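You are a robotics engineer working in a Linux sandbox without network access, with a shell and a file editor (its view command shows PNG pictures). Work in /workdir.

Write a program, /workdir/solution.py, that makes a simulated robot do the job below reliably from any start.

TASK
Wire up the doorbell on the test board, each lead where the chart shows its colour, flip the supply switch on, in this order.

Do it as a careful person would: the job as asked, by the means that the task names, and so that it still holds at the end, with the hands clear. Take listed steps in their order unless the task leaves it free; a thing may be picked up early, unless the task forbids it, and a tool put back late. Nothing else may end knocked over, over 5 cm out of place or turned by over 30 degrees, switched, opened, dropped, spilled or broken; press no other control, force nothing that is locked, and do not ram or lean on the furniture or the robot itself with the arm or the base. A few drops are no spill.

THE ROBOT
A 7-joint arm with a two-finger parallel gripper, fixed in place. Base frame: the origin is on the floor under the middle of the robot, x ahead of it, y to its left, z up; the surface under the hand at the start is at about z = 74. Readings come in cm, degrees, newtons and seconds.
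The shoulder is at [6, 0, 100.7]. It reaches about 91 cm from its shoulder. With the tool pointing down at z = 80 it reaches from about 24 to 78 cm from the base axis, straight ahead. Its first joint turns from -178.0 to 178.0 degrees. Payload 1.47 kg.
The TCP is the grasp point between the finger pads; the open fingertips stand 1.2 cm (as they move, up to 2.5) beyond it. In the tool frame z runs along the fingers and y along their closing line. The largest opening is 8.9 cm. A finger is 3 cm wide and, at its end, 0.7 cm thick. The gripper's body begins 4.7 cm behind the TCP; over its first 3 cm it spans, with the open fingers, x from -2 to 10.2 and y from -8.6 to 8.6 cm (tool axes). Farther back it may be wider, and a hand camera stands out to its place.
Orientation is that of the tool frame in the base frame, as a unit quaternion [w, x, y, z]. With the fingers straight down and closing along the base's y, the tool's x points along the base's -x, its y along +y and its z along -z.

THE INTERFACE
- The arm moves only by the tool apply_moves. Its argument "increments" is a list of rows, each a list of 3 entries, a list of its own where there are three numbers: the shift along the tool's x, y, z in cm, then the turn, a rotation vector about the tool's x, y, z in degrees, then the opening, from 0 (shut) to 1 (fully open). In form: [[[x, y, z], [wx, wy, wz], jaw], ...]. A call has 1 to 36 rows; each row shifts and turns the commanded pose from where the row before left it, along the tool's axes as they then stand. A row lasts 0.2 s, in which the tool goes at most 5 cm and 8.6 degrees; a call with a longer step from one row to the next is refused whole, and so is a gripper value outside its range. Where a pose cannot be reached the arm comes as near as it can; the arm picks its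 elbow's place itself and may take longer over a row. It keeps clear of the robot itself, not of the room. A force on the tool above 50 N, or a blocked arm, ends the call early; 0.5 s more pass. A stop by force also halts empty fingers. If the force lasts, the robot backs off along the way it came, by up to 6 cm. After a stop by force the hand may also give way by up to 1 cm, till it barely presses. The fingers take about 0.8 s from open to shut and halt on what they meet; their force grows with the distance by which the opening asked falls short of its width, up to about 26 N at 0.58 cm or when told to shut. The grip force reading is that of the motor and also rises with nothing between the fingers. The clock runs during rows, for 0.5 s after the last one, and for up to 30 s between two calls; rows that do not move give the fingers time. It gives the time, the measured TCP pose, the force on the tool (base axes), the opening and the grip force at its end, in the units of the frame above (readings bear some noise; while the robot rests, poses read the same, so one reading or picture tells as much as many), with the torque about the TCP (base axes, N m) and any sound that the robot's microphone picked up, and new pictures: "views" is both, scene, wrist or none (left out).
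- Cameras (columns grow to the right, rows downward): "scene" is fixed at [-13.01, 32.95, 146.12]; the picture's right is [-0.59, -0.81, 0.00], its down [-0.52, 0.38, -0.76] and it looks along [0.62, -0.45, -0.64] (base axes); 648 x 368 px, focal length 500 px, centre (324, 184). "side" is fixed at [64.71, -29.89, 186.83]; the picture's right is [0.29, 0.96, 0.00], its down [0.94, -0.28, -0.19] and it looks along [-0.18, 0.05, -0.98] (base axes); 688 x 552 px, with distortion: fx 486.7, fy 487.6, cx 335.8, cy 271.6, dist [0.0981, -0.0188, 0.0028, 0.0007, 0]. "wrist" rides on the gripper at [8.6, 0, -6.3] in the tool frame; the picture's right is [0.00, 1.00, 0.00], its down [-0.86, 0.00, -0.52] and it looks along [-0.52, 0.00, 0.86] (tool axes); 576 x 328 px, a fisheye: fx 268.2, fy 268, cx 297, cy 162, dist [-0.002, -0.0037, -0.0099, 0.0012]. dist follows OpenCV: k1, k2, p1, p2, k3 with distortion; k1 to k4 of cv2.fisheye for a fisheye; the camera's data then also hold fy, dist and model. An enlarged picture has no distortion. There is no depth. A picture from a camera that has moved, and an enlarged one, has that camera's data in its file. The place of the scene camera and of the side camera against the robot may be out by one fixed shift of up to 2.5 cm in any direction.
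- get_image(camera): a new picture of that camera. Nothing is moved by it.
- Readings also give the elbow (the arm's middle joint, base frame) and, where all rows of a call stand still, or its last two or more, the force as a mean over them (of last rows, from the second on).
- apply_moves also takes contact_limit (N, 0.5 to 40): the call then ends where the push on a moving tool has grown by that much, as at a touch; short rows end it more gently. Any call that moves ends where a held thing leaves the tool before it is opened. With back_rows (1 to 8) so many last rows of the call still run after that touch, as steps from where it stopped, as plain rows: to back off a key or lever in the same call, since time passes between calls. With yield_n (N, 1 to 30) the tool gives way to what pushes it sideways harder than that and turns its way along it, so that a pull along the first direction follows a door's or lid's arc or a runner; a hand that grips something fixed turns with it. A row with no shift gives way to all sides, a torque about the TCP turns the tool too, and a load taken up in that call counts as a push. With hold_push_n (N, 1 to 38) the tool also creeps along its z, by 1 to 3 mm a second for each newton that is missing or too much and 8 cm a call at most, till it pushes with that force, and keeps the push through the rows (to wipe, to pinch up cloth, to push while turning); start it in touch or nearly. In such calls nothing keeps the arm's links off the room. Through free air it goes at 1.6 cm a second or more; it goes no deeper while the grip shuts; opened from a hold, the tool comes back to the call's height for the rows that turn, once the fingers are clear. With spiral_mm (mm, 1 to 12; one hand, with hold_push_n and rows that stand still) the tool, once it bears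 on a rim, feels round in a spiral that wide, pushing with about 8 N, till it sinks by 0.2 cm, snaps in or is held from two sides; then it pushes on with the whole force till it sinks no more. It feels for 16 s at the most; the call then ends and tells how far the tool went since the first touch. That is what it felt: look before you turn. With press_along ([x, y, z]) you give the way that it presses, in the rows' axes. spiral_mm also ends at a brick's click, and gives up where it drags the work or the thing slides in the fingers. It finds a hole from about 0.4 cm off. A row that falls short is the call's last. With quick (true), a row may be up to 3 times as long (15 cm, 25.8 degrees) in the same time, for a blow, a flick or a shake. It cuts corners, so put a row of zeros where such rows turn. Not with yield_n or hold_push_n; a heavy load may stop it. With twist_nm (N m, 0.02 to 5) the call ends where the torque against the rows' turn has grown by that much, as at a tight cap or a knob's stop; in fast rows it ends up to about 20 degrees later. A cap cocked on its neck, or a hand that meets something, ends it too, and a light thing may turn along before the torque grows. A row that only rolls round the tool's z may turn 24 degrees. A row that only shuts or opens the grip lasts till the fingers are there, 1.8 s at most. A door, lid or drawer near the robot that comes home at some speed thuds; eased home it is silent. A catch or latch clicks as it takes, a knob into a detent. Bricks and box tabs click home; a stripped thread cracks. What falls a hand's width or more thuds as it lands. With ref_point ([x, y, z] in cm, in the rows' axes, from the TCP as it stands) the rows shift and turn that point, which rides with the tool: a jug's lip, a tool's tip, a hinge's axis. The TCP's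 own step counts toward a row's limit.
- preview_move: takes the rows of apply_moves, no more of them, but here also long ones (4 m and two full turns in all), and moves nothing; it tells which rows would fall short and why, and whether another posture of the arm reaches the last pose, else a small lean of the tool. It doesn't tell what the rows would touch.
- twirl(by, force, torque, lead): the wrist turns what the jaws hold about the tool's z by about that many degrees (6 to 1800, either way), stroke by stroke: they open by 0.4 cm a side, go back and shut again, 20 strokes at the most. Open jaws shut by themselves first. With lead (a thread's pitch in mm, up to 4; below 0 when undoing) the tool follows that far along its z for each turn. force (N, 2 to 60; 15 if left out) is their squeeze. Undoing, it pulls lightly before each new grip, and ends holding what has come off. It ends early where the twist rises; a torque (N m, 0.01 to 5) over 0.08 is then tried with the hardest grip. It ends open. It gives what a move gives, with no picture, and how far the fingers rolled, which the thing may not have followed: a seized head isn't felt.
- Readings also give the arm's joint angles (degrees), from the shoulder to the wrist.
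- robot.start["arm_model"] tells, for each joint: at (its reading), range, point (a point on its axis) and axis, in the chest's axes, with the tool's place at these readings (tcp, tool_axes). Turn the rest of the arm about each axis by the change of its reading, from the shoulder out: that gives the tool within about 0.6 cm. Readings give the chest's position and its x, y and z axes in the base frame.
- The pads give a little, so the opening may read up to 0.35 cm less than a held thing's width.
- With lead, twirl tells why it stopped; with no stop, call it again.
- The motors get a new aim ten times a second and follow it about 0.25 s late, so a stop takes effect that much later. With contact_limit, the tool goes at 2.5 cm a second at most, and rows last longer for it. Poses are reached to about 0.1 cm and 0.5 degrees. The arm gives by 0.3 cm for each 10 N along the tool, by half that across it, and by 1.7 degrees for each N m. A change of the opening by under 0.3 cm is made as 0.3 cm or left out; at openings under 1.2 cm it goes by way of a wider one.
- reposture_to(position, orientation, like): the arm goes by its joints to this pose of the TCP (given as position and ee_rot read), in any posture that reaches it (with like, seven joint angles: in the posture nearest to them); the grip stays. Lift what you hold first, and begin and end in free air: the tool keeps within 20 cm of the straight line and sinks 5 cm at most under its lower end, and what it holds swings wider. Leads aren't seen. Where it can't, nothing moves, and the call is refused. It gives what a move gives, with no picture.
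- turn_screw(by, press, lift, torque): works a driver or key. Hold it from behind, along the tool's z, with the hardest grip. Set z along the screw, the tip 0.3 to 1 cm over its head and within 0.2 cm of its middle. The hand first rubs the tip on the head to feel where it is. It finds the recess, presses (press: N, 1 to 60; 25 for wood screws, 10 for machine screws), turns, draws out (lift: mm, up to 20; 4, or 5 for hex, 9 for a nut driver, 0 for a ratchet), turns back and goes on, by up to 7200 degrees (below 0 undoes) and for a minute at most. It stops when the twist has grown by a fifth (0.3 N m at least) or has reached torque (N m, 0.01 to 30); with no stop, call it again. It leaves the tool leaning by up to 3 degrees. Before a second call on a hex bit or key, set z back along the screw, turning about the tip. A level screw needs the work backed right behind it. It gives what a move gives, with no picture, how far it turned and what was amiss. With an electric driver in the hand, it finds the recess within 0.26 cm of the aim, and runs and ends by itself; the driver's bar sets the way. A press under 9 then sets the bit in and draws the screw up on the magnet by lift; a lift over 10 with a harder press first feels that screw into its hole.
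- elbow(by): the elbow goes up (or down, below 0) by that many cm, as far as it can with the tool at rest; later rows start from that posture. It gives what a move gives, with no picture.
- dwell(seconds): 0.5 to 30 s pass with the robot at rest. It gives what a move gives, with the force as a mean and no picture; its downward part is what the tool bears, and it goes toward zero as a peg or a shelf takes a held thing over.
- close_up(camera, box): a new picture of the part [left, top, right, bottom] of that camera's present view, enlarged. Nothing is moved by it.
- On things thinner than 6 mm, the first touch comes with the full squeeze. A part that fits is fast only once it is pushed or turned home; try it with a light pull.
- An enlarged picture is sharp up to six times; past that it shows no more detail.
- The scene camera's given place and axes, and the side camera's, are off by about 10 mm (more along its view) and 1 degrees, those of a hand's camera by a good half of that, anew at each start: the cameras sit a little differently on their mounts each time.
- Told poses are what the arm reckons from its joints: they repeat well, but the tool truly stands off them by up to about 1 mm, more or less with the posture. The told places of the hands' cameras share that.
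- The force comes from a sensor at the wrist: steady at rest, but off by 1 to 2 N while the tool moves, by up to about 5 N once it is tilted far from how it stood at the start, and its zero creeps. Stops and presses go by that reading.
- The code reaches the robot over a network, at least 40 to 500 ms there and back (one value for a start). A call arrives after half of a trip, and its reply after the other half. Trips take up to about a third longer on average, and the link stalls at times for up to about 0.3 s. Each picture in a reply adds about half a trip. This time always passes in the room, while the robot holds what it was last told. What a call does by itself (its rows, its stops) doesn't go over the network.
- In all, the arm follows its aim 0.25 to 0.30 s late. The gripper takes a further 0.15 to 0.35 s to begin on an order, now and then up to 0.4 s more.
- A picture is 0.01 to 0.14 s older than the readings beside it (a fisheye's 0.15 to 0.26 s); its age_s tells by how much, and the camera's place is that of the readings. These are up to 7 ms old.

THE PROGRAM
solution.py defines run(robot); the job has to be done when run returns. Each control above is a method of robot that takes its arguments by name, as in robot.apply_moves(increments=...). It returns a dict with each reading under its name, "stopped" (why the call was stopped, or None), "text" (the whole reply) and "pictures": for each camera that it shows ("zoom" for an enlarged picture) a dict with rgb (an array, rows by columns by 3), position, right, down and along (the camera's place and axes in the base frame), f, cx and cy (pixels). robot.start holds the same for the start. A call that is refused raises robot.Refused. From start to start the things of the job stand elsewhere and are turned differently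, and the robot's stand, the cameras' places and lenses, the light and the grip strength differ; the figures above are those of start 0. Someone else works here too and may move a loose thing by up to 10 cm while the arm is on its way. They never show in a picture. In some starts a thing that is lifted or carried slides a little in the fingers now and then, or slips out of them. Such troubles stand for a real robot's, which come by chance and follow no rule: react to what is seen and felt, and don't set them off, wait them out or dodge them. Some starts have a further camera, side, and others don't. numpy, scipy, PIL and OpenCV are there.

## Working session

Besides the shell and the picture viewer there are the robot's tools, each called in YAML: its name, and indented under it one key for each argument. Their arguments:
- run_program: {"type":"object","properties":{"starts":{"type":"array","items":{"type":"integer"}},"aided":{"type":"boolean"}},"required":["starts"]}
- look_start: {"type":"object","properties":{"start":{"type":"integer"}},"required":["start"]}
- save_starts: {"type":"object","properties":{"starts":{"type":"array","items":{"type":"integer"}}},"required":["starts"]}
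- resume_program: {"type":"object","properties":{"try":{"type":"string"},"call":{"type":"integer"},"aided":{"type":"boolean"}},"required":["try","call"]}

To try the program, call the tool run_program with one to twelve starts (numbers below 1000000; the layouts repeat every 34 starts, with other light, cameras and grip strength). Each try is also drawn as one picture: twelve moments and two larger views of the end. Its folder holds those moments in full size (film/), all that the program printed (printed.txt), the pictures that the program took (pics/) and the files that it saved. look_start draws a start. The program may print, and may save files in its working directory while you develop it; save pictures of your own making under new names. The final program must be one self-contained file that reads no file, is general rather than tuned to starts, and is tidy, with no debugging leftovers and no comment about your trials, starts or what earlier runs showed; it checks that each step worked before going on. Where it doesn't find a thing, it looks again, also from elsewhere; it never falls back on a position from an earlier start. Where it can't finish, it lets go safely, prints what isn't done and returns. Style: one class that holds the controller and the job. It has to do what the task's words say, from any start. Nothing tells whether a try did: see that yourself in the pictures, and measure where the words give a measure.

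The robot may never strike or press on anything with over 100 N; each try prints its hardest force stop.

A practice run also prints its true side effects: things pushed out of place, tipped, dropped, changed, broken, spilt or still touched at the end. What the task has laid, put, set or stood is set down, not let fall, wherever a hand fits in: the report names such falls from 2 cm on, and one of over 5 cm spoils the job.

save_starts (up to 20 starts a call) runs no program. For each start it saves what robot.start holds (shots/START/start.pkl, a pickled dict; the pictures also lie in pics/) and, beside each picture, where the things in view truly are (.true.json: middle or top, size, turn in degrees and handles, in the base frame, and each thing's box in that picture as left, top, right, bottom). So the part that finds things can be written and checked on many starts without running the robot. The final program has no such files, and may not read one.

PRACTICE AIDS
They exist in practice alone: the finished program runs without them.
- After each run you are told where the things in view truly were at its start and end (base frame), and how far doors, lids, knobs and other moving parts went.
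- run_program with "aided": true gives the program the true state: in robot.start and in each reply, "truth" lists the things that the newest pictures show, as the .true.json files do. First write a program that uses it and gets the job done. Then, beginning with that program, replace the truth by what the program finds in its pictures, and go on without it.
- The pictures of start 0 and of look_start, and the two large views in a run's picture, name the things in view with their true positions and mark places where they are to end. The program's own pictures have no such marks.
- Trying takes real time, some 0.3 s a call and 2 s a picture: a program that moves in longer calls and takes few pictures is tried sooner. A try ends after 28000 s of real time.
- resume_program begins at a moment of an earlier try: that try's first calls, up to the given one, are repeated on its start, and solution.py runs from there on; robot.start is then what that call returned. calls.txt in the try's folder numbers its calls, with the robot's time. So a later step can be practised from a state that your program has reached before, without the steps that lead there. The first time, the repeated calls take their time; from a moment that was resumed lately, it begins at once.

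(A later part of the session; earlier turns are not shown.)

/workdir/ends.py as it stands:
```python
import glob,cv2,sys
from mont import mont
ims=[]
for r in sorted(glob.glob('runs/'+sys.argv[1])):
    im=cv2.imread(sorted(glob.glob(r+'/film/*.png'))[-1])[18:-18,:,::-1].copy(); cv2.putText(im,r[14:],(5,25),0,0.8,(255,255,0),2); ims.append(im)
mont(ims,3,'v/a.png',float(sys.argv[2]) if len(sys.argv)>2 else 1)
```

```bash
cd /workdir && python3 ends.py '015*' && cat src/00_head.py src/10_motion.py src/20_see.py
```

```text
"""Wire up the doorbell test board as its chart shows, then switch the supply on.

Lengths are in cm, angles in degrees, forces in N, torques in N cm.
A pose of the tool is [x, y, z, yaw, tilt, roll]. With all three angles at zero the fingers point
down and the hand camera looks ahead along +x; tilt swings the fingers forward. Yaw is not wrapped:
it also tells how far the last joint is wound.
A place on the table is [x, y, yaw].
"""
import collections
import itertools
from types import SimpleNamespace

import cv2
import numpy as np
from scipy.ndimage import gaussian_filter1d
from scipy.optimize import least_squares
from scipy.sparse.csgraph import dijkstra
from scipy.spatial.distance import cdist
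from scipy.spatial.transform import Rotation

# The robot.
TABLE_Z = 74.0
SHOULDER = np.array([6.0, 0.0, 100.7])
WRIST_BACK, WRIST_ASIDE, WRIST_REACH, WRIST_SAG = 24.7, 7.6, 62.5, 0.6
FULL_OPENING = 8.88
FINGERTIP, FINGER_LINK, FINGER_HALF, FINGER_THICK = 2.5, 5.5, 1.5, 0.7
FINGERS_DOWN = np.diag([-1.0, 1.0, -1.0])
DRAG_HEIGHT, CARRY_HEIGHT, HOVER_HEIGHT, TRAVEL_HEIGHT = 4.5, 9.0, 12.0, 19.0

# The board. Origin on the table under the middle of the socket faces, x into the board, y left.
MODULE_Y = np.array([17.1, 5.7, -5.7, -17.1])
SOCKETS = np.array([[0.0, y + side, 5.0] for y in MODULE_Y for side in (2.4, -2.4)])
SOCKET_NAMES = ("PUSH 1", "PUSH 2", "SUPPLY -", "SUPPLY +", "BELL 1", "BELL 2", "LAMP 1", "LAMP 2")
SOCKET_RADIUS = 0.9
MODULE_DEPTH, MODULE_TOP, BOARD_END = 8.4, 8.0, 24.7
BOARD_BOXES = np.array([
    [[-1.0, -BOARD_END, -5.0], [9.4, BOARD_END, 1.2]],
    [[0.0, -22.3, -5.0], [MODULE_DEPTH, 22.3, MODULE_TOP]],
    [[1.5, 14.4, 0.0], [6.9, 19.8, 10.0]],
    [[3.4, 3.7, 0.0], [5.0, 7.7, 11.3]],
    [[0.6, -9.3, 0.0], [7.8, -2.1, 11.5]],
    [[2.3, -19.0, 0.0], [6.1, -15.2, 13.8]]])
LEVER_PIVOT = np.array([4.2, 5.7, MODULE_TOP])

# The chart. Origin under the middle of its lower edge, x to its back.
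CHART_HALF_WIDTH, CHART_DEPTH = 21.0, 19.3
CHART_TOP = np.array([15.0, 0.0, 26.0])
CHART_BOX_Y = np.array([15.3, 5.1, -5.1, -15.3])

# A plug. Origin in the middle of its body, x toward the pin.
PLUG_HALF, PLUG_EDGE, PLUG_FRONT, PLUG_GRIP = 0.65, 0.6, 1.6, -0.55
PIN_LENGTH, PIN_RADIUS = 1.8, 0.2
CABLE_LENGTH, CABLE_RADIUS, SINGLE_STRAND = 44.0, 0.2, 0.85
HELD_TIP = np.array([PLUG_GRIP - PLUG_FRONT - PIN_LENGTH, 0.0, FINGERTIP - 0.9])

# Colours as (log R/G, log B/G), in pictures balanced on the table top.
TABLE_TINT = np.array([-0.17, -0.15])
MODULE_TINTS = np.array([[-0.02, 0.02], [-0.03, 0.02], [-0.34, 0.34], [0.11, -0.32]])
PAPER_TINT = np.array([0.03, -0.04])
INK_TINTS = {"black": (0.04, -0.05), "blue": (-0.22, 0.4), "red": (0.8, -0.1), "yellow": (0.15, -0.8)}


def wrap(angle):
    return (angle + 180.0) % 360.0 - 180.0


def heading(yaw):
    """Unit vectors in the table's plane."""
    return np.stack([np.cos(np.radians(yaw)), np.sin(np.radians(yaw))], -1)


def bearing(vector):
    return np.degrees(np.arctan2(vector[..., 1], vector[..., 0]))


def grid(*axes):
    """All combinations of the values on the axes, one to a row."""
    return np.stack(np.meshgrid(*axes, indexing="ij"), -1).reshape(-1, len(axes)).astype(float)


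def ramp(value, low, high):
    return np.clip((value - low) / (high - low), 0.0, 1.0)


def likeness(tints, tint):
    """From 0 to 1, how near tints are to one tint."""
    return np.exp(-((tints - tint) ** 2).sum(-1) / (0.08 + 0.3 * np.linalg.norm(tint)) ** 2)


def turned(points, yaw):
    """Points turned about the vertical."""
    points = np.asarray(points, float)
    cos, sin = np.cos(np.radians(yaw)), np.sin(np.radians(yaw))
    x, y = cos * points[..., 0] - sin * points[..., 1], sin * points[..., 0] + cos * points[..., 1]
    return np.stack([x, y] + [points[..., 2] + 0 * x for _ in range(points.shape[-1] - 2)], -1)


def tool_axes(pose):
    angles = np.asarray(pose, float)[..., [3, 5, 4]] * [1, 1, -1]
    return Rotation.from_euler("ZXY", angles, degrees=True).as_matrix() @ FINGERS_DOWN


def winding(pose):
    """The last joint's angle at a pose, were the elbow straight up."""
    return bearing(pose[..., :2] - SHOULDER[:2]) - pose[..., 3] - 180.0


def stretch(pose):
    """The distance from the shoulder to the wrist at a pose."""
    along = tool_axes(pose)[..., 2]
    arm = pose[..., :3] - WRIST_BACK * along - SHOULDER
    across = np.linalg.norm(np.cross(arm, along), axis=-1)
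    return np.hypot((arm * along).sum(-1), across - WRIST_ASIDE)


def winding_limit(pose):
    """The last joint's range, and what a swing of the elbow adds to it."""
    return 175.0 + np.interp(stretch(pose), [47.0, 57.0, 63.0], [36.0, 24.0, 11.0])


def fingertip(opening):
    """How far the fingertips stand beyond the TCP."""
    return FINGERTIP - FINGER_LINK + np.sqrt(FINGER_LINK ** 2 - (opening / 2 - 0.9) ** 2)


def between(start, end, shift, turn):
    """Poses after start up to end, at most so far apart."""
    count = max(np.linalg.norm(end[:3] - start[:3]) / shift, np.abs(end[3:] - start[3:]).sum() / turn)
    return np.linspace(start, end, int(count) + 2)[1:]


def box_distance(points, boxes):
    """Signed distance from each point to the nearest box."""
    gap = np.maximum(boxes[:, 0] - points[..., None, :], points[..., None, :] - boxes[:, 1])
    return (np.linalg.norm(np.maximum(gap, 0.0), axis=-1) + np.minimum(gap.max(-1), 0.0)).min(-1)


def climb(score, guess, step, rounds=4):
    """The nearby best of a score that rates many rows of parameters at once."""
    guess, step = np.asarray(guess, float), np.asarray(step, float)
    offsets = grid(*[[0, -1, 1, -2, 2]] * len(guess))
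    for _ in range(rounds):
        trials = guess + offsets * step
        scores = score(trials)
        guess, step = trials[scores.argmax()], step / 2
    return guess, scores.max()


class DoorbellJob:
    """The arm's controller and the job."""

    def __init__(self, robot):
        self.robot = robot
        self.table = TABLE_Z
        self.mount_error = np.zeros(6)
        self.gains = np.ones(3, np.float32)
        self.board = None
        self.chart = None
        self.wiring = []
        self.seated = set()
        self.switched_on = False
        self.last_seen = None
        self.misses = np.zeros((0, 6))
        self.tries = collections.Counter()
        self.heard = ""
        self.pose = np.zeros(6)
        self.note(robot.start)
        self.pose[3] += 360.0 * round((winding(self.pose) - self.joints[6]) / 360.0)
        self.opening = self.width
        picture, axes = robot.start["pictures"]["wrist"], tool_axes(self.pose)
        self.lens = picture
        self.camera_offset = (picture["position"] - self.pose[:3]) @ axes
        self.camera_axes = axes.T @ np.array([picture["right"], picture["down"], picture["along"]]).T

    # ---- Moving ----

    def note(self, reply):
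        """Keep the readings of a reply."""
        axes = Rotation.from_quat(np.roll(reply["ee_rot"], -1)).as_matrix()
        yaw, roll, lean = Rotation.from_matrix(axes @ FINGERS_DOWN).as_euler("ZXY", degrees=True)
        self.pose = np.r_[reply["position"], self.pose[3] + wrap(yaw - self.pose[3]), -lean, roll]
        self.joints = np.array(reply["joint angles"])
        self.force = np.array(reply.get("mean force", reply["force"]))
        self.torque = 100.0 * np.array(reply["torque"])
        self.width = reply["gripper_width"]
        self.heard += " ".join(line for line in reply.get("text", "").splitlines() if "heard" in line)
        return reply

    def rows(self, path, step):
        """Rows that lead from the present pose through a path and pause at each corner."""
        rows, last, jaw = [], self.pose, min(1.0, self.opening / FULL_OPENING)
        for corner in path:
            for pose in [*between(last, corner, step, 8.0), corner]:
                axes = tool_axes(last)
                turn = Rotation.from_matrix(axes.T @ tool_axes(pose)).as_rotvec(degrees=True)
                rows.append([((pose[:3] - last[:3]) @ axes).tolist(), turn.tolist(), jaw])
                last = pose
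        return rows

    def move(self, *path, step=3.0, **options):
        """Go through the poses; true if the tool came to the last one."""
        rows = self.rows(path, step)
        for first in range(0, len(rows), 36):
            part = rows[first:first + 36]
            wound = self.joints[6] - winding(self.pose)
            reply = self.note(self.robot.apply_moves(increments=part, **options))
            self.pose[3] += 360.0 * round((wound + winding(self.pose) - self.joints[6]) / 360.0)
            if reply["stopped"]:
                return False
        error = np.abs(self.pose - path[-1])
        return error[:3].max() < 0.6 and error[3:].max() < 3.0

    def stay(self, count, **options):
        rows = [[[0, 0, 0], [0, 0, 0], min(1.0, self.opening / FULL_OPENING)]] * count
        return self.note(self.robot.apply_moves(increments=rows, **options))

    def grip(self, opening):
        self.opening = opening
        self.stay(1)

    def at_height(self, pose, height):
        return np.r_[pose[:2], self.table + height, pose[3:]]

    @staticmethod
    def raised(pose, by):
        return pose + [0.0, 0.0, by, 0.0, 0.0, 0.0]

    def paired(self, first, second):
        """Two poses wound so that the last joint gets from one to the other with the least turning."""
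        def cost(pair):
            excess = [abs(winding(pose)) - winding_limit(pose) for pose in pair]
            return (abs(pair[0][3] - pair[1][3]) + 100.0 * np.maximum(excess, 0.0).sum()
                    + 3.0 * sum(max(abs(winding(pose)) - 175.0, 0.0) for pose in pair)
                    + 0.05 * abs(pair[0][3] - self.pose[3]))

        turns = np.outer([-360.0, 0.0, 360.0], [0, 0, 0, 1, 0, 0])
        return min(itertools.product(self.wound(first, 0.0) + turns, self.wound(second, 0.0) + turns), key=cost)

    def wound(self, pose, near):
        """The same pose with the last joint wound as near to a given angle as it can be."""
        pose = np.array(pose, float)
        options = wrap(winding(pose)) + np.array([-360.0, 0.0, 360.0])
        excess = np.maximum(np.abs(options) - winding_limit(pose), 0.0)
        pose[3] += winding(pose) - options[np.argmin(np.abs(options - near) + 1e4 * excess)]
        return pose

    def camera_seat(self):
        """Where the hand camera sits in the tool's frame."""
        return self.camera_offset + self.camera_axes @ self.mount_error[:3]

    def hand_points(self, opening):
        """Points on the hand and its camera, in the tool's frame."""
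        half, camera = opening / 2, self.camera_seat()
        side = np.vstack([
            grid([-1.6, 0, 1.6], [half + 0.7], [FINGERTIP]),
            grid([-1.6, 0, 1.6], [half + 1.3], [1.3, 0, -1.5]),
            grid([-1.5, 1.5], [half + 2.0], [-2.5]),
            grid([-0.7, 0.7], [4.0 + 0.7 * half], [-3.7]),
            grid([-0.7, 0.7], [5.3 + 0.75 * half], [-4.7, -6.0]),
            grid([-2.4, 0, 2.4], [0, 1.7, 3.4], [-4.7, -7.0]),
            grid([-1.8, 1.8], [5.0], [-5.2, -7.0]),
            grid([-3.6, 0, 3.6], [0, 2.5, 5.0], [-10, -15, -20, -25]),
            grid([-5.5], [0, 2.0], [-8.4, -12])])
        return np.vstack([side, side * [1, -1, 1], camera + grid([-1.3, 0.3, 1.9], [-1.4, 0, 1.4], [0.9, -1.0])])

    def boxes(self):
        """Boxes round the board and the plugs in it, in its frame."""
        return np.array([*BOARD_BOXES, *[SOCKETS[k] + [[-5.0, -0.8, -0.8], [0.0, 0.8, 0.8]] for k in self.seated]])

    def room(self, points):
        """How far points are from the board, the plugs in it and the chart."""
        distance = np.full(points.shape[:-1], 99.0)
        if self.board is not None:
            distance = box_distance(self.local(self.board, points), self.boxes())
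        if self.chart is not None:
            x, y, z = np.moveaxis(self.local(self.chart, points), -1, 0)
            front = (CHART_TOP[0] * z - CHART_TOP[2] * x) / np.linalg.norm(CHART_TOP)
            faces = [front, np.abs(y) - CHART_HALF_WIDTH, x - CHART_DEPTH, z - CHART_TOP[2]]
            distance = np.minimum(distance, np.max(faces, axis=0) - 0.7)
        return distance

    def clearance(self, poses, opening):
        """The least room round the hand at each pose."""
        poses = np.atleast_2d(poses)
        points = poses[:, None, :3] + self.hand_points(opening) @ tool_axes(poses).transpose(0, 2, 1)
        return self.room(points).min(1)

    def path_clearance(self, path, opening):
        poses = np.vstack([between(a, b, 1.5, 10.0) for a, b in zip(path, path[1:])])
        return self.clearance(poses, opening).min()

    def drawn_in(self, pose):
        """A pose moved toward the shoulder as far as it takes to be in reach."""
        pose = np.array(pose, float)
        for _ in range(60):
            if stretch(pose) > WRIST_REACH + 1.0:
                pose[:2] -= heading(bearing(pose[:2] - SHOULDER[:2])) / 2
        return pose

    def unwind(self, goal):
        """High over the table, take a posture with the elbow up and the last joint wound for a goal."""
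        azimuth = bearing(goal[:2] - SHOULDER[:2])
        wind = np.clip(winding(goal), -180.0, 180.0)
        swing = -30.0 * np.sign(wind) * ramp(abs(wind), 120.0, 170.0)
        home = np.r_[SHOULDER[:2] + 50.0 * heading(azimuth), self.table + 30.0, azimuth - wind - 180.0, 0, 0]
        self.move(self.drawn_in(self.at_height(self.pose, 30.0)), step=4.5)
        try:
            self.note(self.robot.reposture_to(
                position=home[:3].tolist(),
                orientation=np.roll(Rotation.from_matrix(tool_axes(home)).as_quat(), 1).tolist(),
                like=[azimuth - swing, 15.0, swing, 100.0, 0.0, 70.0, float(np.clip(wind, -165.0, 165.0))]))
        except self.robot.Refused:
            return
        self.pose[3] += 360.0 * round((winding(self.pose) - self.joints[6]) / 360.0)

    def travel(self, goal):
        """Take the empty hand to a pose, over the board and round the chart."""
        for attempt in range(2):
            if attempt or abs(winding(goal) - winding(self.pose)) > 200.0:
                self.unwind(goal)
            start, end = (self.drawn_in(self.at_height(pose, max(TRAVEL_HEIGHT, pose[2] - self.table)))
                          for pose in (self.pose, goal))
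            middle = (start + end) / 2
            middle[:2] = SHOULDER[:2] + 42.0 * heading(bearing(middle[:2] - SHOULDER[:2]))
            paths = [[start, end, goal], [start, middle, end, goal]]
            if min(self.pose[2], goal[2]) > self.table + 9.0:
                paths.insert(0, [goal])
            opening = max(self.opening, self.width)
            path = max(paths, key=lambda way: min(2.5, round(self.path_clearance([self.pose, *way], opening), 1)))
            if self.move(*path, step=4.0):
                return True
        return False

    # ---- Seeing ----

    def world(self, places, points):
        """Points of a thing in the base frame, for one place of it or for each of many."""
        places = np.asarray(places, float)
        places = places.reshape(places.shape[:-1] + (1,) * (np.ndim(points) - 1) + (3,))
        return turned(points, places[..., 2]) + places * [1, 1, 0] + [0, 0, self.table]

    def local(self, place, points):
        return turned(points - np.r_[place[:2], self.table][:np.shape(points)[-1]], -place[2])

    def view(self, picture):
        """A picture of the hand camera with its colours balanced and the hand's state at the time."""
        rgb = cv2.GaussianBlur(picture["rgb"].astype(np.float32), (0, 0), 0.7) * self.gains
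        logs = np.log(rgb + 6.0)
        left, _, right = np.linalg.svd(np.array([picture["right"], picture["down"], picture["along"]]).T)
        return SimpleNamespace(picture=picture, rgb=rgb, tint=logs[..., [0, 2]] - logs[..., [1]],
                               axes=left @ right, pose=self.pose.copy(), width=self.width)

    def camera(self, view, error=None):
        error = self.mount_error if error is None else error
        return (view.picture["position"] + view.axes @ error[:3],
                view.axes @ Rotation.from_rotvec(error[3:], degrees=True).as_matrix())

    @staticmethod
    def pixels(lens, rays):
        """Column and row of rays that are given in a camera's axes."""
        if lens.get("model") == "fisheye":
            radius = np.hypot(rays[..., 0], rays[..., 1]) + 1e-9
            angle = np.arctan2(radius, rays[..., 2])
            scale = angle * np.polyval([*lens["dist"][::-1], 1.0], np.minimum(angle, 1.4) ** 2) / radius
        else:
            scale = 1.0 / np.maximum(rays[..., 2], 1e-3)
        focal = [lens["f"], lens.get("fy", lens["f"])]
        return rays[..., :2] * scale[..., None] * focal + [lens["cx"] - 0.5, lens["cy"] - 0.5]

    def project(self, view, points, error=None):
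        position, axes = self.camera(view, error)
        return self.pixels(view.picture, (points - position) @ axes)

    def sample(self, view, image, points):
        """What an image made from a view holds at points in the base frame; zero outside it."""
        spots = np.clip(self.project(view, points), -9, 9999).astype(np.float32).reshape(-1, 2)
        count = len(spots)
        spots = np.resize(spots, (count // 1024 + 1, 1024, 2))
        values = cv2.remap(np.asarray(image, np.float32), spots, None, cv2.INTER_LINEAR)
        return values.reshape(-1, *image.shape[2:])[:count].reshape(points.shape[:-1] + image.shape[2:])

    def close_up(self, point, radius):
        """An enlarged view of what lies within a radius of a point, once the arm is at rest."""
        self.note(self.robot.dwell(seconds=0.6))
        ray = ((point - self.pose[:3]) @ tool_axes(self.pose) - self.camera_seat()) @ self.camera_axes
        half = np.clip(self.lens["f"] * np.arctan2(radius, np.linalg.norm(ray)), 40, 163)
        middle = np.clip(self.pixels(self.lens, ray), half, np.array(self.lens["rgb"].shape[1::-1]) - half)
        box = np.r_[middle - half, middle + half].astype(int).tolist()
        return self.view(self.robot.close_up(camera="wrist", box=box)["pictures"]["zoom"])

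    def viewpoint(self, point, distance, yaw, tilt=0.0, roll=0.0):
        """The pose from which the hand camera looks straight at a point."""
        pose = np.r_[point, yaw, tilt, roll]
        pose[:3] -= tool_axes(pose) @ (self.camera_offset + distance * self.camera_axes[:, 2])
        return self.wound(self.drawn_in(pose), winding(self.pose))

    def balance_colours(self, view):
        """Take the camera's colour cast out, going by the green table top."""
        red, blue = view.tint[..., 0], view.tint[..., 1]
        green = (red + blue < -0.2) & (np.abs(red - blue) < 0.35) & (view.rgb[..., 1] > 50)
        if green.mean() > 0.05:
            red, blue = np.exp(TABLE_TINT - np.median(view.tint[green], axis=0))
            self.gains = self.gains * np.float32([red, 1.0, blue])

    def spot_pattern(self, view, parts, places):
        """The place at which parts, each given as points and their tint, fit a view, or None."""
        images = [likeness(view.tint, tint) for _, tint in parts]

        def score(trials):
            means = [self.sample(view, image, self.world(trials, points)).mean(1)
                     for image, (points, _) in zip(images, parts)]
            return np.prod(np.array(means) + 0.02, axis=0) ** (1 / len(parts))

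        scores = np.concatenate([score(part) for part in np.array_split(places, 8)])
        place, quality = climb(score, places[scores.argmax()], [0.8, 0.8, 3.0])
        return place if quality > 0.4 else None

    # ---- The board ----

    def spot_board(self, view):
        """The board's rough place, from the colours of its modules' tops, or None."""
        rim = grid([0.8, 3.0, 5.4, 7.6], [-4.4, -3.6, 3.6, 4.4], [MODULE_TOP])
        parts = [(rim + [0, y, 0], tint) for y, tint in zip(MODULE_Y, MODULE_TINTS)]
        parts.append((grid([-4.0, -2.5], np.linspace(-22, 22, 8), [0]), TABLE_TINT))
        return self.spot_pattern(
            view, parts, grid(np.arange(25, 85, 1.5), np.arange(-45, 45, 1.5), np.arange(-32, 33, 8)))

    def spot_socket(self, view, guess, reach=0.35, share=0.8):
        """The middle of the socket's collar that is seen near a point of the board's face, or None."""
        round_it = heading(np.arange(0, 360, 7.5))
        across = turned([[0, 1, 0], [0, 0, 1]], self.board[2])
        for half in (reach, 0.15):
            radii = SOCKET_RADIUS + np.arange(-half, half, 0.01)
            spokes = self.sample(view, view.rgb, guess + (round_it @ across)[:, None] * radii[:, None])
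            edges = gaussian_filter1d(spokes[..., 1:].sum(-1), 3, axis=1, order=1, mode="nearest")
            rim = round_it * radii[edges.argmax(1), None]
            fit = least_squares(
                lambda c: np.r_[np.linalg.norm(rim - c[:2], axis=1) - c[2], c[2] - SOCKET_RADIUS],
                [0.0, 0.0, SOCKET_RADIUS], loss="cauchy", f_scale=0.03)
            guess = guess + fit.x[:2] @ across
        fits = (np.abs(fit.fun) < 0.04).mean() > share and abs(fit.x[2] - SOCKET_RADIUS) < 0.1
        return guess if fits else None

    def spot_sockets(self, view):
        """The pixel of each socket that a view shows."""
        circle = np.c_[np.zeros(10), heading(np.arange(0, 360, 36))]
        light = np.log(view.rgb[..., 1:].sum(-1) + 12.0)

        def shifted(shifts):
            aside, up, slope, spread = (shifts[..., k, None] for k in range(4))
            return SOCKETS + np.stack(np.broadcast_arrays(
                0.0, aside + spread * SOCKETS[:, 1], up + slope * SOCKETS[:, 1]), -1)

        def collar(middles):
            inner, outer = (self.sample(view, light, self.world(self.board, middles[..., None, :] + radius * circle))
                            for radius in (0.65, 1.15))
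            return np.clip(outer - inner, 0.0, 0.3).mean(-1) ** 3

        shifts = grid(np.arange(-3, 3.1, 0.3), np.arange(-3, 3.1, 0.3),
                      np.arange(-0.1, 0.11, 0.02), np.arange(-0.05, 0.06, 0.025))
        scores = np.concatenate([collar(shifted(part)).sum(1) for part in np.array_split(shifts, 8)])
        nudges = grid([0], *[[0, -0.15, 0.15, -0.3, 0.3, -0.45, 0.45]] * 2)
        guesses = shifted(shifts[scores.argmax()])
        guesses += nudges[collar(guesses[:, None] + nudges).argmax(1)]
        found = [self.spot_socket(view, guess) for guess in self.world(self.board, guesses)]
        return {k: self.project(view, point) for k, point in enumerate(found) if point is not None}

    def adjust(self, sightings):
        """Fit the camera's seat on the hand, the board's place and the table's height to the sightings."""
        def misfit(x):
            sockets = self.world(x[6:9], SOCKETS + [0, 0, x[9] - self.table])
            errors = [(self.project(view, sockets[list(seen)], x[:6]) - list(seen.values())).ravel()
                      * 1500.0 / view.picture["f"] for view, seen in sightings]
            return np.concatenate([*errors, x[:6] / 0.6, [(x[9] - TABLE_Z) / 0.5]])

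        fit = least_squares(misfit, np.r_[self.mount_error, self.board, self.table], loss="soft_l1")
        self.mount_error, self.board, self.table = fit.x[:6], fit.x[6:9], fit.x[9]
        return np.median(np.abs(fit.fun))

    def measure_board(self):
        """Look at the sockets from several sides; true once board and camera fit all that was seen."""
        side = np.sign(winding(self.pose))
        sightings = []
        for aside, distance, yaw, tilt, roll in (
                (0, 30, 15, 22, 0), (0, 22, 52, 22, 0), (-6, 19, 15, -3, 0), (6, 19, 25, 22, 22),
                (0, 21, 15, 42, 0), (-6, 22, 20, 20, -15), (0, 26, 40, 25, 0), (6, 20, 20, 8, 0)):
            target = self.world(self.board, [0.0, -side * aside, 5.0 + 0.08 * max(tilt, 0)])
            self.travel(self.viewpoint(target, distance, self.board[2] + side * yaw, tilt, side * roll))
            view = self.close_up(target, 0.8 * distance)
            seen = self.spot_sockets(view)
            if not sightings and len(seen) < len(SOCKETS) - 1:
                return False
            if len(seen) >= 3:
                sightings.append((view, seen))
                if self.adjust(sightings) < 2.5 and len(sightings) >= 5:
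                    return True
        return False

    def find_board(self):
        """Find the board, and with it the hand camera's true seat."""
        picture = self.robot.start["pictures"]["wrist"]
        for azimuth in (None, 0.0, -25.0, 25.0):
            if azimuth is not None:
                lookout = np.r_[SHOULDER[:2] + 38.0 * heading(azimuth), self.table + 34.0, azimuth, 3.0, 0.0]
                self.travel(self.wound(lookout, winding(self.pose)))
                self.note(self.robot.dwell(seconds=0.6))
                picture = self.robot.get_image(camera="wrist")["pictures"]["wrist"]
            self.balance_colours(self.view(picture))
            self.board = self.spot_board(self.view(picture))
            if self.board is not None and self.measure_board():
                return
            self.mount_error, self.table = np.zeros(6), TABLE_Z
        raise RuntimeError("the test board is not to be found")

    # ---- The chart ----

    @staticmethod
    def on_chart(across, up):
        """A grid of points on the chart's face."""
        return grid(across, up) @ np.array([[0.0, 1.0, 0.0], CHART_TOP / np.linalg.norm(CHART_TOP)])

    def spot_chart(self, view):
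        """The chart's place and the colour of the line at each of its terminals, or None."""
        parts = [(self.on_chart(y + np.array([-3.9, 0, 3.9]), [15.6, 17.5, 19.5, 24.2]), tint)
                 for y, tint in zip(CHART_BOX_Y, MODULE_TINTS)]
        parts.append((self.on_chart([-19.5, -10.2, 0, 10.2, 19.5], [8, 13.5]), PAPER_TINT))
        places = self.board + grid(np.arange(8, 42, 1.5), np.arange(-30, 30, 1.5), np.arange(-40, 41, 8))
        place = self.spot_pattern(view, parts, places)
        if place is None:
            return None
        stubs = np.array([self.on_chart([y + side], np.arange(11.5, 14.5, 0.5))
                          for y in CHART_BOX_Y for side in (2.15, -2.15)])
        light = np.log(view.rgb.min(-1) + 20.0)

        def contrast(trials, bright, dark):
            lit, unlit = (self.sample(view, light, self.world(trials, points)) for points in (bright, dark))
            return np.clip(lit - unlit, 0.0, 0.6)

        def outline(inset):
            return np.vstack([self.on_chart(np.arange(-18, 19, 4), [inset, np.linalg.norm(CHART_TOP) - inset]),
                              self.on_chart([inset - CHART_HALF_WIDTH, CHART_HALF_WIDTH - inset], range(3, 30, 3))])

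        def lines(trials):
            return np.minimum(*[contrast(trials, stubs + [0, side, 0], stubs) for side in (-1.0, 1.0)]).mean(-1)

        def score(trials):
            return lines(trials).mean(-1) + contrast(trials, outline(0.4), outline(-0.4)).mean(-1)

        places = place + grid(np.arange(-3, 3.1, 0.5), np.arange(-1.5, 1.6, 0.3), np.arange(-8, 9, 2))
        place, _ = climb(score, places[score(places).argmax()], [0.25, 0.15, 1.0], 2)
        inks = np.median(self.sample(view, view.tint, self.world(place, stubs)), axis=1)
        colours = [list(INK_TINTS)[k] for k in cdist(inks, list(INK_TINTS.values())).argmin(1)]
        readable = lines(place).min() > 0.3 and all(colours.count(colour) == 2 for colour in colours)
        return (place, colours) if readable else None

    def read_chart(self):
        """Learn where the chart stands and which colour of lead belongs in each socket."""
        for aside, height, distance, tilt in ((0, 22, 42, 32), (10, 24, 40, 28), (-10, 24, 40, 28), (0, 18, 48, 20)):
            target = self.world(self.board, [24.0, aside, height])
            self.travel(self.viewpoint(target, distance, self.board[2] + 5.0 * np.sign(winding(self.pose)), tilt))
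            found = self.spot_chart(self.close_up(target - [0, 0, 10.0], 40.0))
            if found:
                self.chart, self.wiring = found
                return
        raise RuntimeError("the chart cannot be read")
```

```bash
cd /workdir && cat src/30_leads.py src/40_plan.py
```

```text
    # ---- Finding the leads ----

    def outlined(self, view, solids):
        """One where convex solids, given by their corners, show in a view, zero elsewhere."""
        mask = np.zeros(view.rgb.shape[:2], np.uint8)
        for solid in solids:
            corners = np.clip(self.project(view, solid), -20000, 20000).round().astype(np.int32)
            cv2.fillConvexPoly(mask, cv2.convexHull(corners), 1)
        return mask

    def uncovered(self, view):
        """Zero where modules, seated plugs, chart or fingers cover a view, one elsewhere."""
        half = view.width / 2
        finger = np.vstack([grid([-1.8, 1.8], [half - 0.15, half + outside], [fingertip(view.width) - back])
                            for outside, back in ((1.0, 0.0), (1.7, 1.1), (4.0, 6.5))])
        solids = [view.pose[:3] + (finger * [1, side, 1]) @ tool_axes(view.pose).T for side in (-1, 1)]
        solids += [self.world(self.board, grid(*np.maximum(box, [-99, -99, 1.2]).T)) for box in self.boxes()[1:]]
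        edges = [-CHART_HALF_WIDTH - 0.3, CHART_HALF_WIDTH + 0.3]
        solids.append(self.world(self.chart, np.vstack([
            grid([-0.6, CHART_DEPTH], edges, [0.0]), grid([CHART_TOP[0]], edges, [CHART_TOP[2] + 0.5])])))
        return 1 - self.outlined(view, solids)

    def lead_images(self, view):
        """How much each pixel of a view looks like each colour of lead, and how much like glare on one."""
        red, blue, light = view.tint[..., 0], view.tint[..., 1], view.rgb[..., 1]
        uncovered = self.uncovered(view)
        table = likeness(view.tint, TABLE_TINT) ** 2 * uncovered * (light > 20)
        spread = 1.2 * view.picture["f"] / (view.picture["position"][2] - self.table)
        nearby, ground = (cv2.GaussianBlur(image, (0, 0), spread) for image in (table, table * light))
        darkness = 1.0 - light * nearby / (ground + 1e-3)
        greyness = 1.0 - np.linalg.norm(view.tint - [0.03, 0.0], axis=-1) / 0.25
        images = {"red": ramp(red + 0.3 * ramp(blue, -0.12, 0.0) * ramp(red, 0.15, 0.3), 0.3, 0.8)
                  * ramp(blue, -1.2, -0.8),
                  "blue": ramp(blue - red + 0.25 * ramp(blue, 0.1, 0.25) * ramp(-darkness, -0.3, -0.1), 0.3, 0.8),
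                  "yellow": ramp(-blue - 0.35 * ramp(darkness, -0.1, 0.1), 0.3, 0.7) * ramp(-red, -0.7, -0.45)
                  * ramp(-red - blue, 0.2, 0.4)}
        plate = self.outlined(view, [self.world(self.board, grid(*BOARD_BOXES[0, :, :2].T, [0.0, 1.2]))])
        known = cv2.morphologyEx(np.uint8(sum(images.values(), table + plate) > 0.3), cv2.MORPH_OPEN, np.ones((4, 4)))
        margin = cv2.distanceTransform(1 - known, cv2.DIST_L2, 5) < 2.0 * spread
        enclosed = cv2.distanceTransform(np.pad(np.uint8(margin), 1), cv2.DIST_L2, 5)[1:-1, 1:-1] > 2.0 * spread
        fringe = cv2.dilate(np.maximum(images["red"], ramp(red, 0.12, 0.2)), np.ones((3, 3)))
        images["black"] = ramp(np.maximum(darkness, 0.0) + 0.7 * greyness, 0.45, 0.7) * enclosed * (1.0 - fringe)
        glare = ramp(-darkness, 0.0, 0.15) * ramp(red + blue, -0.2, -0.1) * enclosed * (1 - plate)
        return ({colour: image * uncovered * (nearby > 0.03) for colour, image in images.items()},
                glare * uncovered * (nearby > 0.03))

    def spot_plugs(self, view, colour, glare, middle):
        """The places of the plugs that an image of one colour shows round a middle."""
        scale = view.picture["f"] / (view.picture["position"][2] - self.table)
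        beside = cv2.distanceTransform(np.uint8(cv2.blur(colour, (3, 3)) < 0.6), cv2.DIST_L2, 5) < 3.0 * scale
        image = np.maximum(colour, glare * beside)
        patch = self.coloured(view, image, middle, PLUG_HALF)

        def level(trials, source, xs, ys, z):
            return self.sample(view, source, self.world(trials, grid(xs, ys, [z])))

        def inside(trials, xs, ys):
            return sum(level(trials, image, xs, ys, z) for z in (0.1, 2 * PLUG_HALF - 0.1)).mean(1) / 2

        def outside(trials, xs, ys):
            return 1.0 - np.minimum(*[level(trials, image, xs, ys, z) for z in (0.0, 2 * PLUG_HALF)]).mean(1)

        brass = ramp(view.tint[..., 0] - view.tint[..., 1], 0.1, 0.45) * ramp(-view.tint[..., 0], -0.7, -0.4)
        brass *= 1.0 - 0.7 * image

        def score(trials):
            body = inside(trials, np.linspace(-1.45, 1.45, 7), [-0.5, 0, 0.5])
            flanks = outside(trials, np.linspace(-1.4, 1.4, 5), [-0.9, 0.9])
            ends = outside(trials, [1.85, 2.1], [-0.5, 0.5]) + outside(trials, [-2.0, -2.4], [-0.7, 0.7]) / 2
            tail = level(trials, colour, [-2.0, -2.4, -2.8, -3.2, -3.6], [0], PLUG_HALF).mean(1)
            dyed = level(trials, colour, np.linspace(-2.6, 1.4, 11), [0], PLUG_HALF).mean(1)
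            pin = level(trials, brass, [2.3, 2.6, 2.9, 3.2], [0], PLUG_HALF).mean(1)
            pin -= level(trials, brass, [2.6, 3.2], [-0.6, 0.6], PLUG_HALF).mean(1)
            return body * ramp(dyed, 0.0, 0.2) * (0.25 + 0.2 * flanks + 0.1 * ends + 0.15 * tail + 0.25 * pin)

        ring = np.c_[0.45 * heading(np.arange(0, 360, 45)), np.full(8, self.table + PLUG_HALF)]
        thick = patch[self.sample(view, image, np.c_[patch, 0 * patch[:, 0]][:, None] + ring).mean(1) > 0.75]
        plugs = []
        if len(thick):
            trials = np.array([[x, y, yaw] for x, y in thick[::len(thick) // 600 + 1] for yaw in range(0, 360, 12)])
            scores = score(trials)
            for _ in range(5):
                if scores.max() > 0.4:
                    guess = trials[scores.argmax()]
                    place, quality = max((climb(score, guess + [0, 0, flip], [0.2, 0.2, 5.0]) for flip in (0, 180)),
                                         key=lambda fit: fit[1])
                    if quality > 0.68 and all(np.linalg.norm((place - other)[:2]) > 1.1 for other, _ in plugs):
                        plugs.append((place, quality))
                    scores[(np.abs(self.local(guess, trials[:, :2])) < [2.6, 0.9]).all(1)] = 0.0
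        return plugs

    def coloured(self, view, image, middle, height):
        """The points of a level round a middle at which an image is lit."""
        points = grid(np.arange(-36, 36, 0.2), np.arange(-36, 36, 0.2), [self.table + height]) + np.r_[middle[:2], 0]
        return points[self.sample(view, image, points) > 0.5, :2]

    def spot_cable(self, view, image, middle):
        """Knots along the cable that an image shows, as rows of x, y, direction and breadth."""
        points = self.coloured(view, image, middle, CABLE_RADIUS)
        points = points[::len(points) // 4000 + 1]
        knots, left = [], np.ones(len(points), bool)
        while left.any():
            distance = np.linalg.norm(points - points[left.argmax()], axis=1)
            left &= distance > 0.9
            near = points[distance < 1.3]
            if len(near) >= 8:
                spreads, axes = np.linalg.eigh(np.cov(near.T))
                knots.append([*near.mean(0), bearing(axes[:, 1]), np.sqrt(12.0 * abs(spreads[0]))])
        return np.array(knots).reshape(-1, 4)

    def spot_leads(self, view, middle):
        """All that a view shows of the leads: loose plugs, cables and where they cover the table."""
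        images, glare = self.lead_images(view)
        plugs = [SimpleNamespace(colour=colour, place=place, quality=quality) for colour in self.unfinished()
                 for place, quality in self.spot_plugs(view, images[colour], glare, middle)]
        cables = {colour: self.spot_cable(view, image, middle) for colour, image in images.items()}
        return SimpleNamespace(plugs=plugs, cables=cables)

    def unfinished(self):
        return sorted({colour for k, colour in enumerate(self.wiring) if k not in self.seated})

    def lookouts(self):
        """Where to look for leads, each with the tool's yaw and tilt, the likeliest first."""
        near = [(4, 35, 10, -8), (4, -35, -10, -8), (-12, 0, 0, -15)]
        far = [(17, 18, 0, -28), (17, -18, 0, -28), (16, 40, -25, 5), (16, -40, 25, 5), (17, 0, 0, -30),
               (-14, 40, 35, -10), (-14, -40, -35, -10), (4, 56, 45, 0), (4, -56, -45, 0)]
        stops = [] if self.last_seen is None else [(self.last_seen, bearing(self.last_seen - SHOULDER[:2]) / 2, -10)]
        for group in (near, far):
            group = [(self.world(self.board, [x, y, 0])[:2], self.board[2] + yaw, tilt) for x, y, yaw, tilt in group]
            stops += sorted(group, key=lambda stop: np.linalg.norm(stop[0] - self.pose[:2]))
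        return stops

    def look_at(self, spot, yaw, tilt):
        self.opening = FULL_OPENING
        spot = np.r_[spot, self.table]
        poses = [self.viewpoint(spot, distance, yaw, tilt) for distance in (36.0, 42.0, 48.0)]
        self.travel(poses[np.minimum(self.clearance(poses, FULL_OPENING), 3.0).argmax()])
        return self.spot_leads(self.close_up(spot, 40.0), spot)

    # ---- Choosing what to take ----

    def obstacles(self, sight):
        """Discs (x, y, radius) that cover the leads in sight, and the colour of each."""
        discs, colours = [], []
        for colour, knots in sight.cables.items():
            for plug in sight.plugs:
                if plug.colour == colour:
                    knots = knots[(np.abs(self.local(plug.place, knots[:, :2])) > [3.4, 1.4]).any(1)]
                    discs += [[*self.world(plug.place, [x, 0, 0])[:2], PLUG_HALF] for x in (-2, -1, 0, 1, 2.5)]
            discs += [[x, y, CABLE_RADIUS] for x, y in knots[:, :2]]
            colours += [colour] * (len(discs) - len(colours))
        return np.array(discs).reshape(-1, 3), np.array(colours, str)

    @staticmethod
    def trait(spot, poses):
        """Rows of numbers that are alike for pinches that are alike."""
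        poses = np.atleast_2d(poses)
        return np.c_[np.tile(spot[:2], (len(poses), 1)), 4.0 * heading(poses[:, 3]), 0.1 * poses[:, 4:]]

    def pinch_at(self, spot, opening, obstacles, own, turns, tilts=(0,), rolls=(0,)):
        """The best way to set the open fingers on the table astride a spot (x, y, direction), or None."""
        angles = grid(turns, tilts, rolls)
        poses = np.c_[np.zeros((len(angles), 3)), angles + [spot[2], 0, 0]]
        axes, outside = tool_axes(poses), opening / 2 + FINGER_THICK
        corners = grid([-FINGER_HALF, FINGER_HALF], [-outside, outside], [fingertip(opening)])
        nip = np.outer(np.sign(angles[:, 1]), [0.9, 0, 0]) + [0, 0, FINGERTIP - 0.3]
        poses[:, :2] = spot[:2] - np.einsum("nij,nj->ni", axes, nip)[:, :2]
        poses[:, 2] = self.table - (axes[:, 2] @ corners.T).min(1)
        others = obstacles[~(own & (np.abs(self.local(spot, obstacles[:, :2])[:, 1]) < 0.6))]
        offsets = np.abs(turned(others[:, :2] - poses[:, None, :2], -poses[:, 3:4]))
        clutter = (offsets - others[:, 2:] < [FINGER_HALF + 0.15, outside + 0.15]).all(-1).sum(1)
        costs = (0.2 * np.abs(wrap(2 * angles[:, 0]) / 2) + 0.3 * np.abs(angles[:, 1]) + 0.5 * np.abs(angles[:, 2])
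                 + 0.01 * np.abs(angles[:, 0]) + 50.0 * np.sqrt(clutter)
                 + 15.0 * (cdist(self.trait(spot, poses), self.misses) < 2.0).sum(1)
                 + 8.0 * (np.linalg.norm(self.misses[:, :2] - spot[:2], axis=1) < 2.0).sum())
        room = self.clearance(poses, opening)
        costs += 6.0 * np.maximum(1.5 - room, 0.0)
        costs[(stretch(poses) > WRIST_REACH) | (room < 0.6)] = np.inf
        if np.isinf(costs.min()):
            return None
        return SimpleNamespace(cost=costs.min(), spot=spot, pose=poses[costs.argmin()], opening=opening,
                               goal=None, rope=0.0)

    def footing(self, points):
        """How far points of the table are from the board, the plugs in it and the chart."""
        levels = [np.concatenate([points, np.full(points.shape[:-1] + (1,), self.table + z)], -1) for z in (1.0, 5.0)]
        return np.minimum(*map(self.room, levels))

    def haul_goal(self, pinch, plug_at, rope, obstacles, tether):
        """Where to take a pinched lead so that a plug, a rope's length behind, comes to lie free; and the cost."""
        goals = self.world(self.board, grid(np.arange(-18, 13, 2.0), np.arange(-46, 47, 2.0), [0]))[:, :2]
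        away = np.linalg.norm(plug_at - goals, axis=1)
        ends = goals + (plug_at - goals) * np.minimum(1.0, rope / (away + 1e-6))[:, None]
        radius = np.linalg.norm(ends - SHOULDER[:2], axis=1)
        trail = self.footing(np.linspace(plug_at, ends, 8))
        costs = (0.4 * np.linalg.norm(goals - pinch.spot[:2], axis=1)
                 + 4.0 * np.maximum(np.abs(radius - 47.0) - 16.0, 0.0)
                 + 4.0 * np.maximum(8.0 - trail[-1], 0.0)
                 + 4.0 * np.maximum(rope + 5.0 - away, 0.0)
                 + 2.0 * np.maximum(-12.0 - self.local(self.board, ends)[:, 0], 0.0)
                 + 6.0 * np.maximum(np.minimum(trail[0], 2.0) - trail.min(0), 0.0) * (rope > 0)
                 + 4.0 * np.maximum(4.5 - cdist(ends, obstacles[:, :2]).min(1, initial=99.0), 0.0))
        if tether is not None:
            slack = max(np.linalg.norm(pinch.spot[:2] - tether), CABLE_LENGTH - 10.0 - rope)
            costs += 10.0 * np.maximum(np.linalg.norm(goals - tether, axis=1) - slack, 0.0)
        for k in np.argsort(costs)[:60]:
            goal = np.r_[goals[k], pinch.pose[2:]]
            if stretch(goal) < WRIST_REACH and self.clearance(goal, pinch.opening) > 1.5:
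                return goal, costs[k]
        return None, np.inf

    def follow(self, knots, start):
        """How far along the cable from a start (x, y, direction) each knot lies, going straight at crossings."""
        ropes, rope, here, way = np.full(len(knots), np.inf), 0.0, start[:2], start[2]
        for _ in knots:
            steps = knots[:, :2] - here
            lengths, bends = np.linalg.norm(steps, axis=1), np.abs(wrap(bearing(steps) - way))
            skews = wrap(2 * (knots[:, 2] - way)) / 2 * (knots[:, 3] < SINGLE_STRAND)
            ahead = np.isinf(ropes) & (lengths < 4.0) & (bends < 50.0) & (np.abs(skews) < 50.0)
            if not ahead.any():
                break
            k = np.where(ahead, lengths + (bends + np.abs(skews)) / 20.0, np.inf).argmin()
            rope, here, way = rope + lengths[k], knots[k, :2], way + skews[k]
            ropes[k] = rope
        return ropes

    def ways_to_take(self, sight, colour, plug):
        """Plans for a loose plug: to pick it up for its socket, or to haul it to a better place.

        With no plug in sight, they haul in the far end of the cable that comes from the seated one.
        """
        obstacles, colours = self.obstacles(sight)
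        own, knots = colours == colour, sight.cables[colour]
        tethers = [self.world(self.board, SOCKETS[k] - [6, 0, 0])[:2] for k in self.seated if self.wiring[k] == colour]
        tether = tethers[0] if tethers else None
        plans, hauls = [], []
        if plug is not None:
            plug_at = plug.place[:2]
            spot = np.r_[self.world(plug.place, [PLUG_GRIP, 0, 0])[:2], plug.place[2]]
            plans = [self.pinch_at(spot, opening, obstacles, own, turns, rolls=(0, -8, 8))
                     for opening, turns in ((3.0, (0, -12, 12)), (2.2, (0,)), (3.8, (-24, 24)))]
            hauls = [(0.0, self.pinch_at(spot, opening, obstacles, own, np.add.outer([0, 180], turns).ravel(),
                                         (0, -10, 10, -20, 20, -30, 30), (0, -8, 8, -16, 16)))
                     for opening, turns in ((2.6, [0]), (4.2, [-35, -20, 20, 35]))]
            ropes = 2.5 + self.follow(knots, np.r_[self.world(plug.place, [-2.5, 0, 0])[:2], plug.place[2] + 180.0])
        elif len(knots):
            first = knots[0 if tether is None else np.linalg.norm(knots[:, :2] - tether, axis=1).argmin(), :3]
            ropes = max((self.follow(knots, first + [0, 0, flip]) for flip in (0, 180)),
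                        key=lambda lengths: np.isfinite(lengths).sum())
            knots, ropes = knots[np.isfinite(ropes)], ropes[np.isfinite(ropes)]
            if len(knots) < 6:
                return []
            plug_at, ropes = knots[ropes.argmax(), :2], 8.0 + ropes.max() - ropes
        else:
            return []
        hauls += [(rope, self.pinch_at(knot[:3], 2.6, obstacles, own, (0, -25, 25, 180, 155, -155), (0, -10, 10)))
                  for knot, rope in zip(knots, ropes) if 4.5 < rope < 28.0 and knot[3] < SINGLE_STRAND]
        hauls = sorted(((rope, pinch) for rope, pinch in hauls if pinch), key=lambda haul: haul[0] + haul[1].cost)
        for rope, pinch in hauls[:10]:
            moving = np.vstack([plug_at, knots[ropes < rope + 12.0, :2]])
            staying = ~own | (cdist(obstacles[:, :2], moving).min(1) > 2.6)
            pinch.goal, cost = self.haul_goal(pinch, plug_at, rope, obstacles[staying], tether)
            pinch.cost += cost + (35.0 + rope if rope else 20.0)
            pinch.rope = rope
            plans.append(pinch)
        plans = [plan for plan in plans if plan and np.isfinite(plan.cost)]
        outermost = max((abs(self.local(self.board, other.place[:2])[1])
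                         for other in sight.plugs if other.colour == colour), default=0.0)
        for plan in plans:
            plan.colour, plan.inner = colour, abs(self.local(self.board, plug_at)[1]) < outermost
            plan.cost += (0.4 * np.linalg.norm(self.local(self.board, plug_at)) - 50.0 * len(tethers)
                          + self.tries[colour] * (4.0 if plan.goal is None else 12.0))
        return plans

    def next_plan(self):
        """Look round for the best next thing to take, going on till a lead that is begun has been seen."""
        wanted = {self.wiring[k] for k in self.seated} & set(self.unfinished()) or self.unfinished()
        plans, by_cable = [], []
        for lookout in self.lookouts():
            sight = self.look_at(*lookout)
            plans += [plan for plug in sight.plugs for plan in self.ways_to_take(sight, plug.colour, plug)]
            if any(plan.colour in wanted for plan in plans):
                break
            by_cable += [plan for colour in self.unfinished() for plan in self.ways_to_take(sight, colour, None)]
        else:
            plans += by_cable
        if not plans:
            raise RuntimeError("no loose plug is in sight and in reach")
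        return min(plans, key=lambda plan: plan.cost)
```

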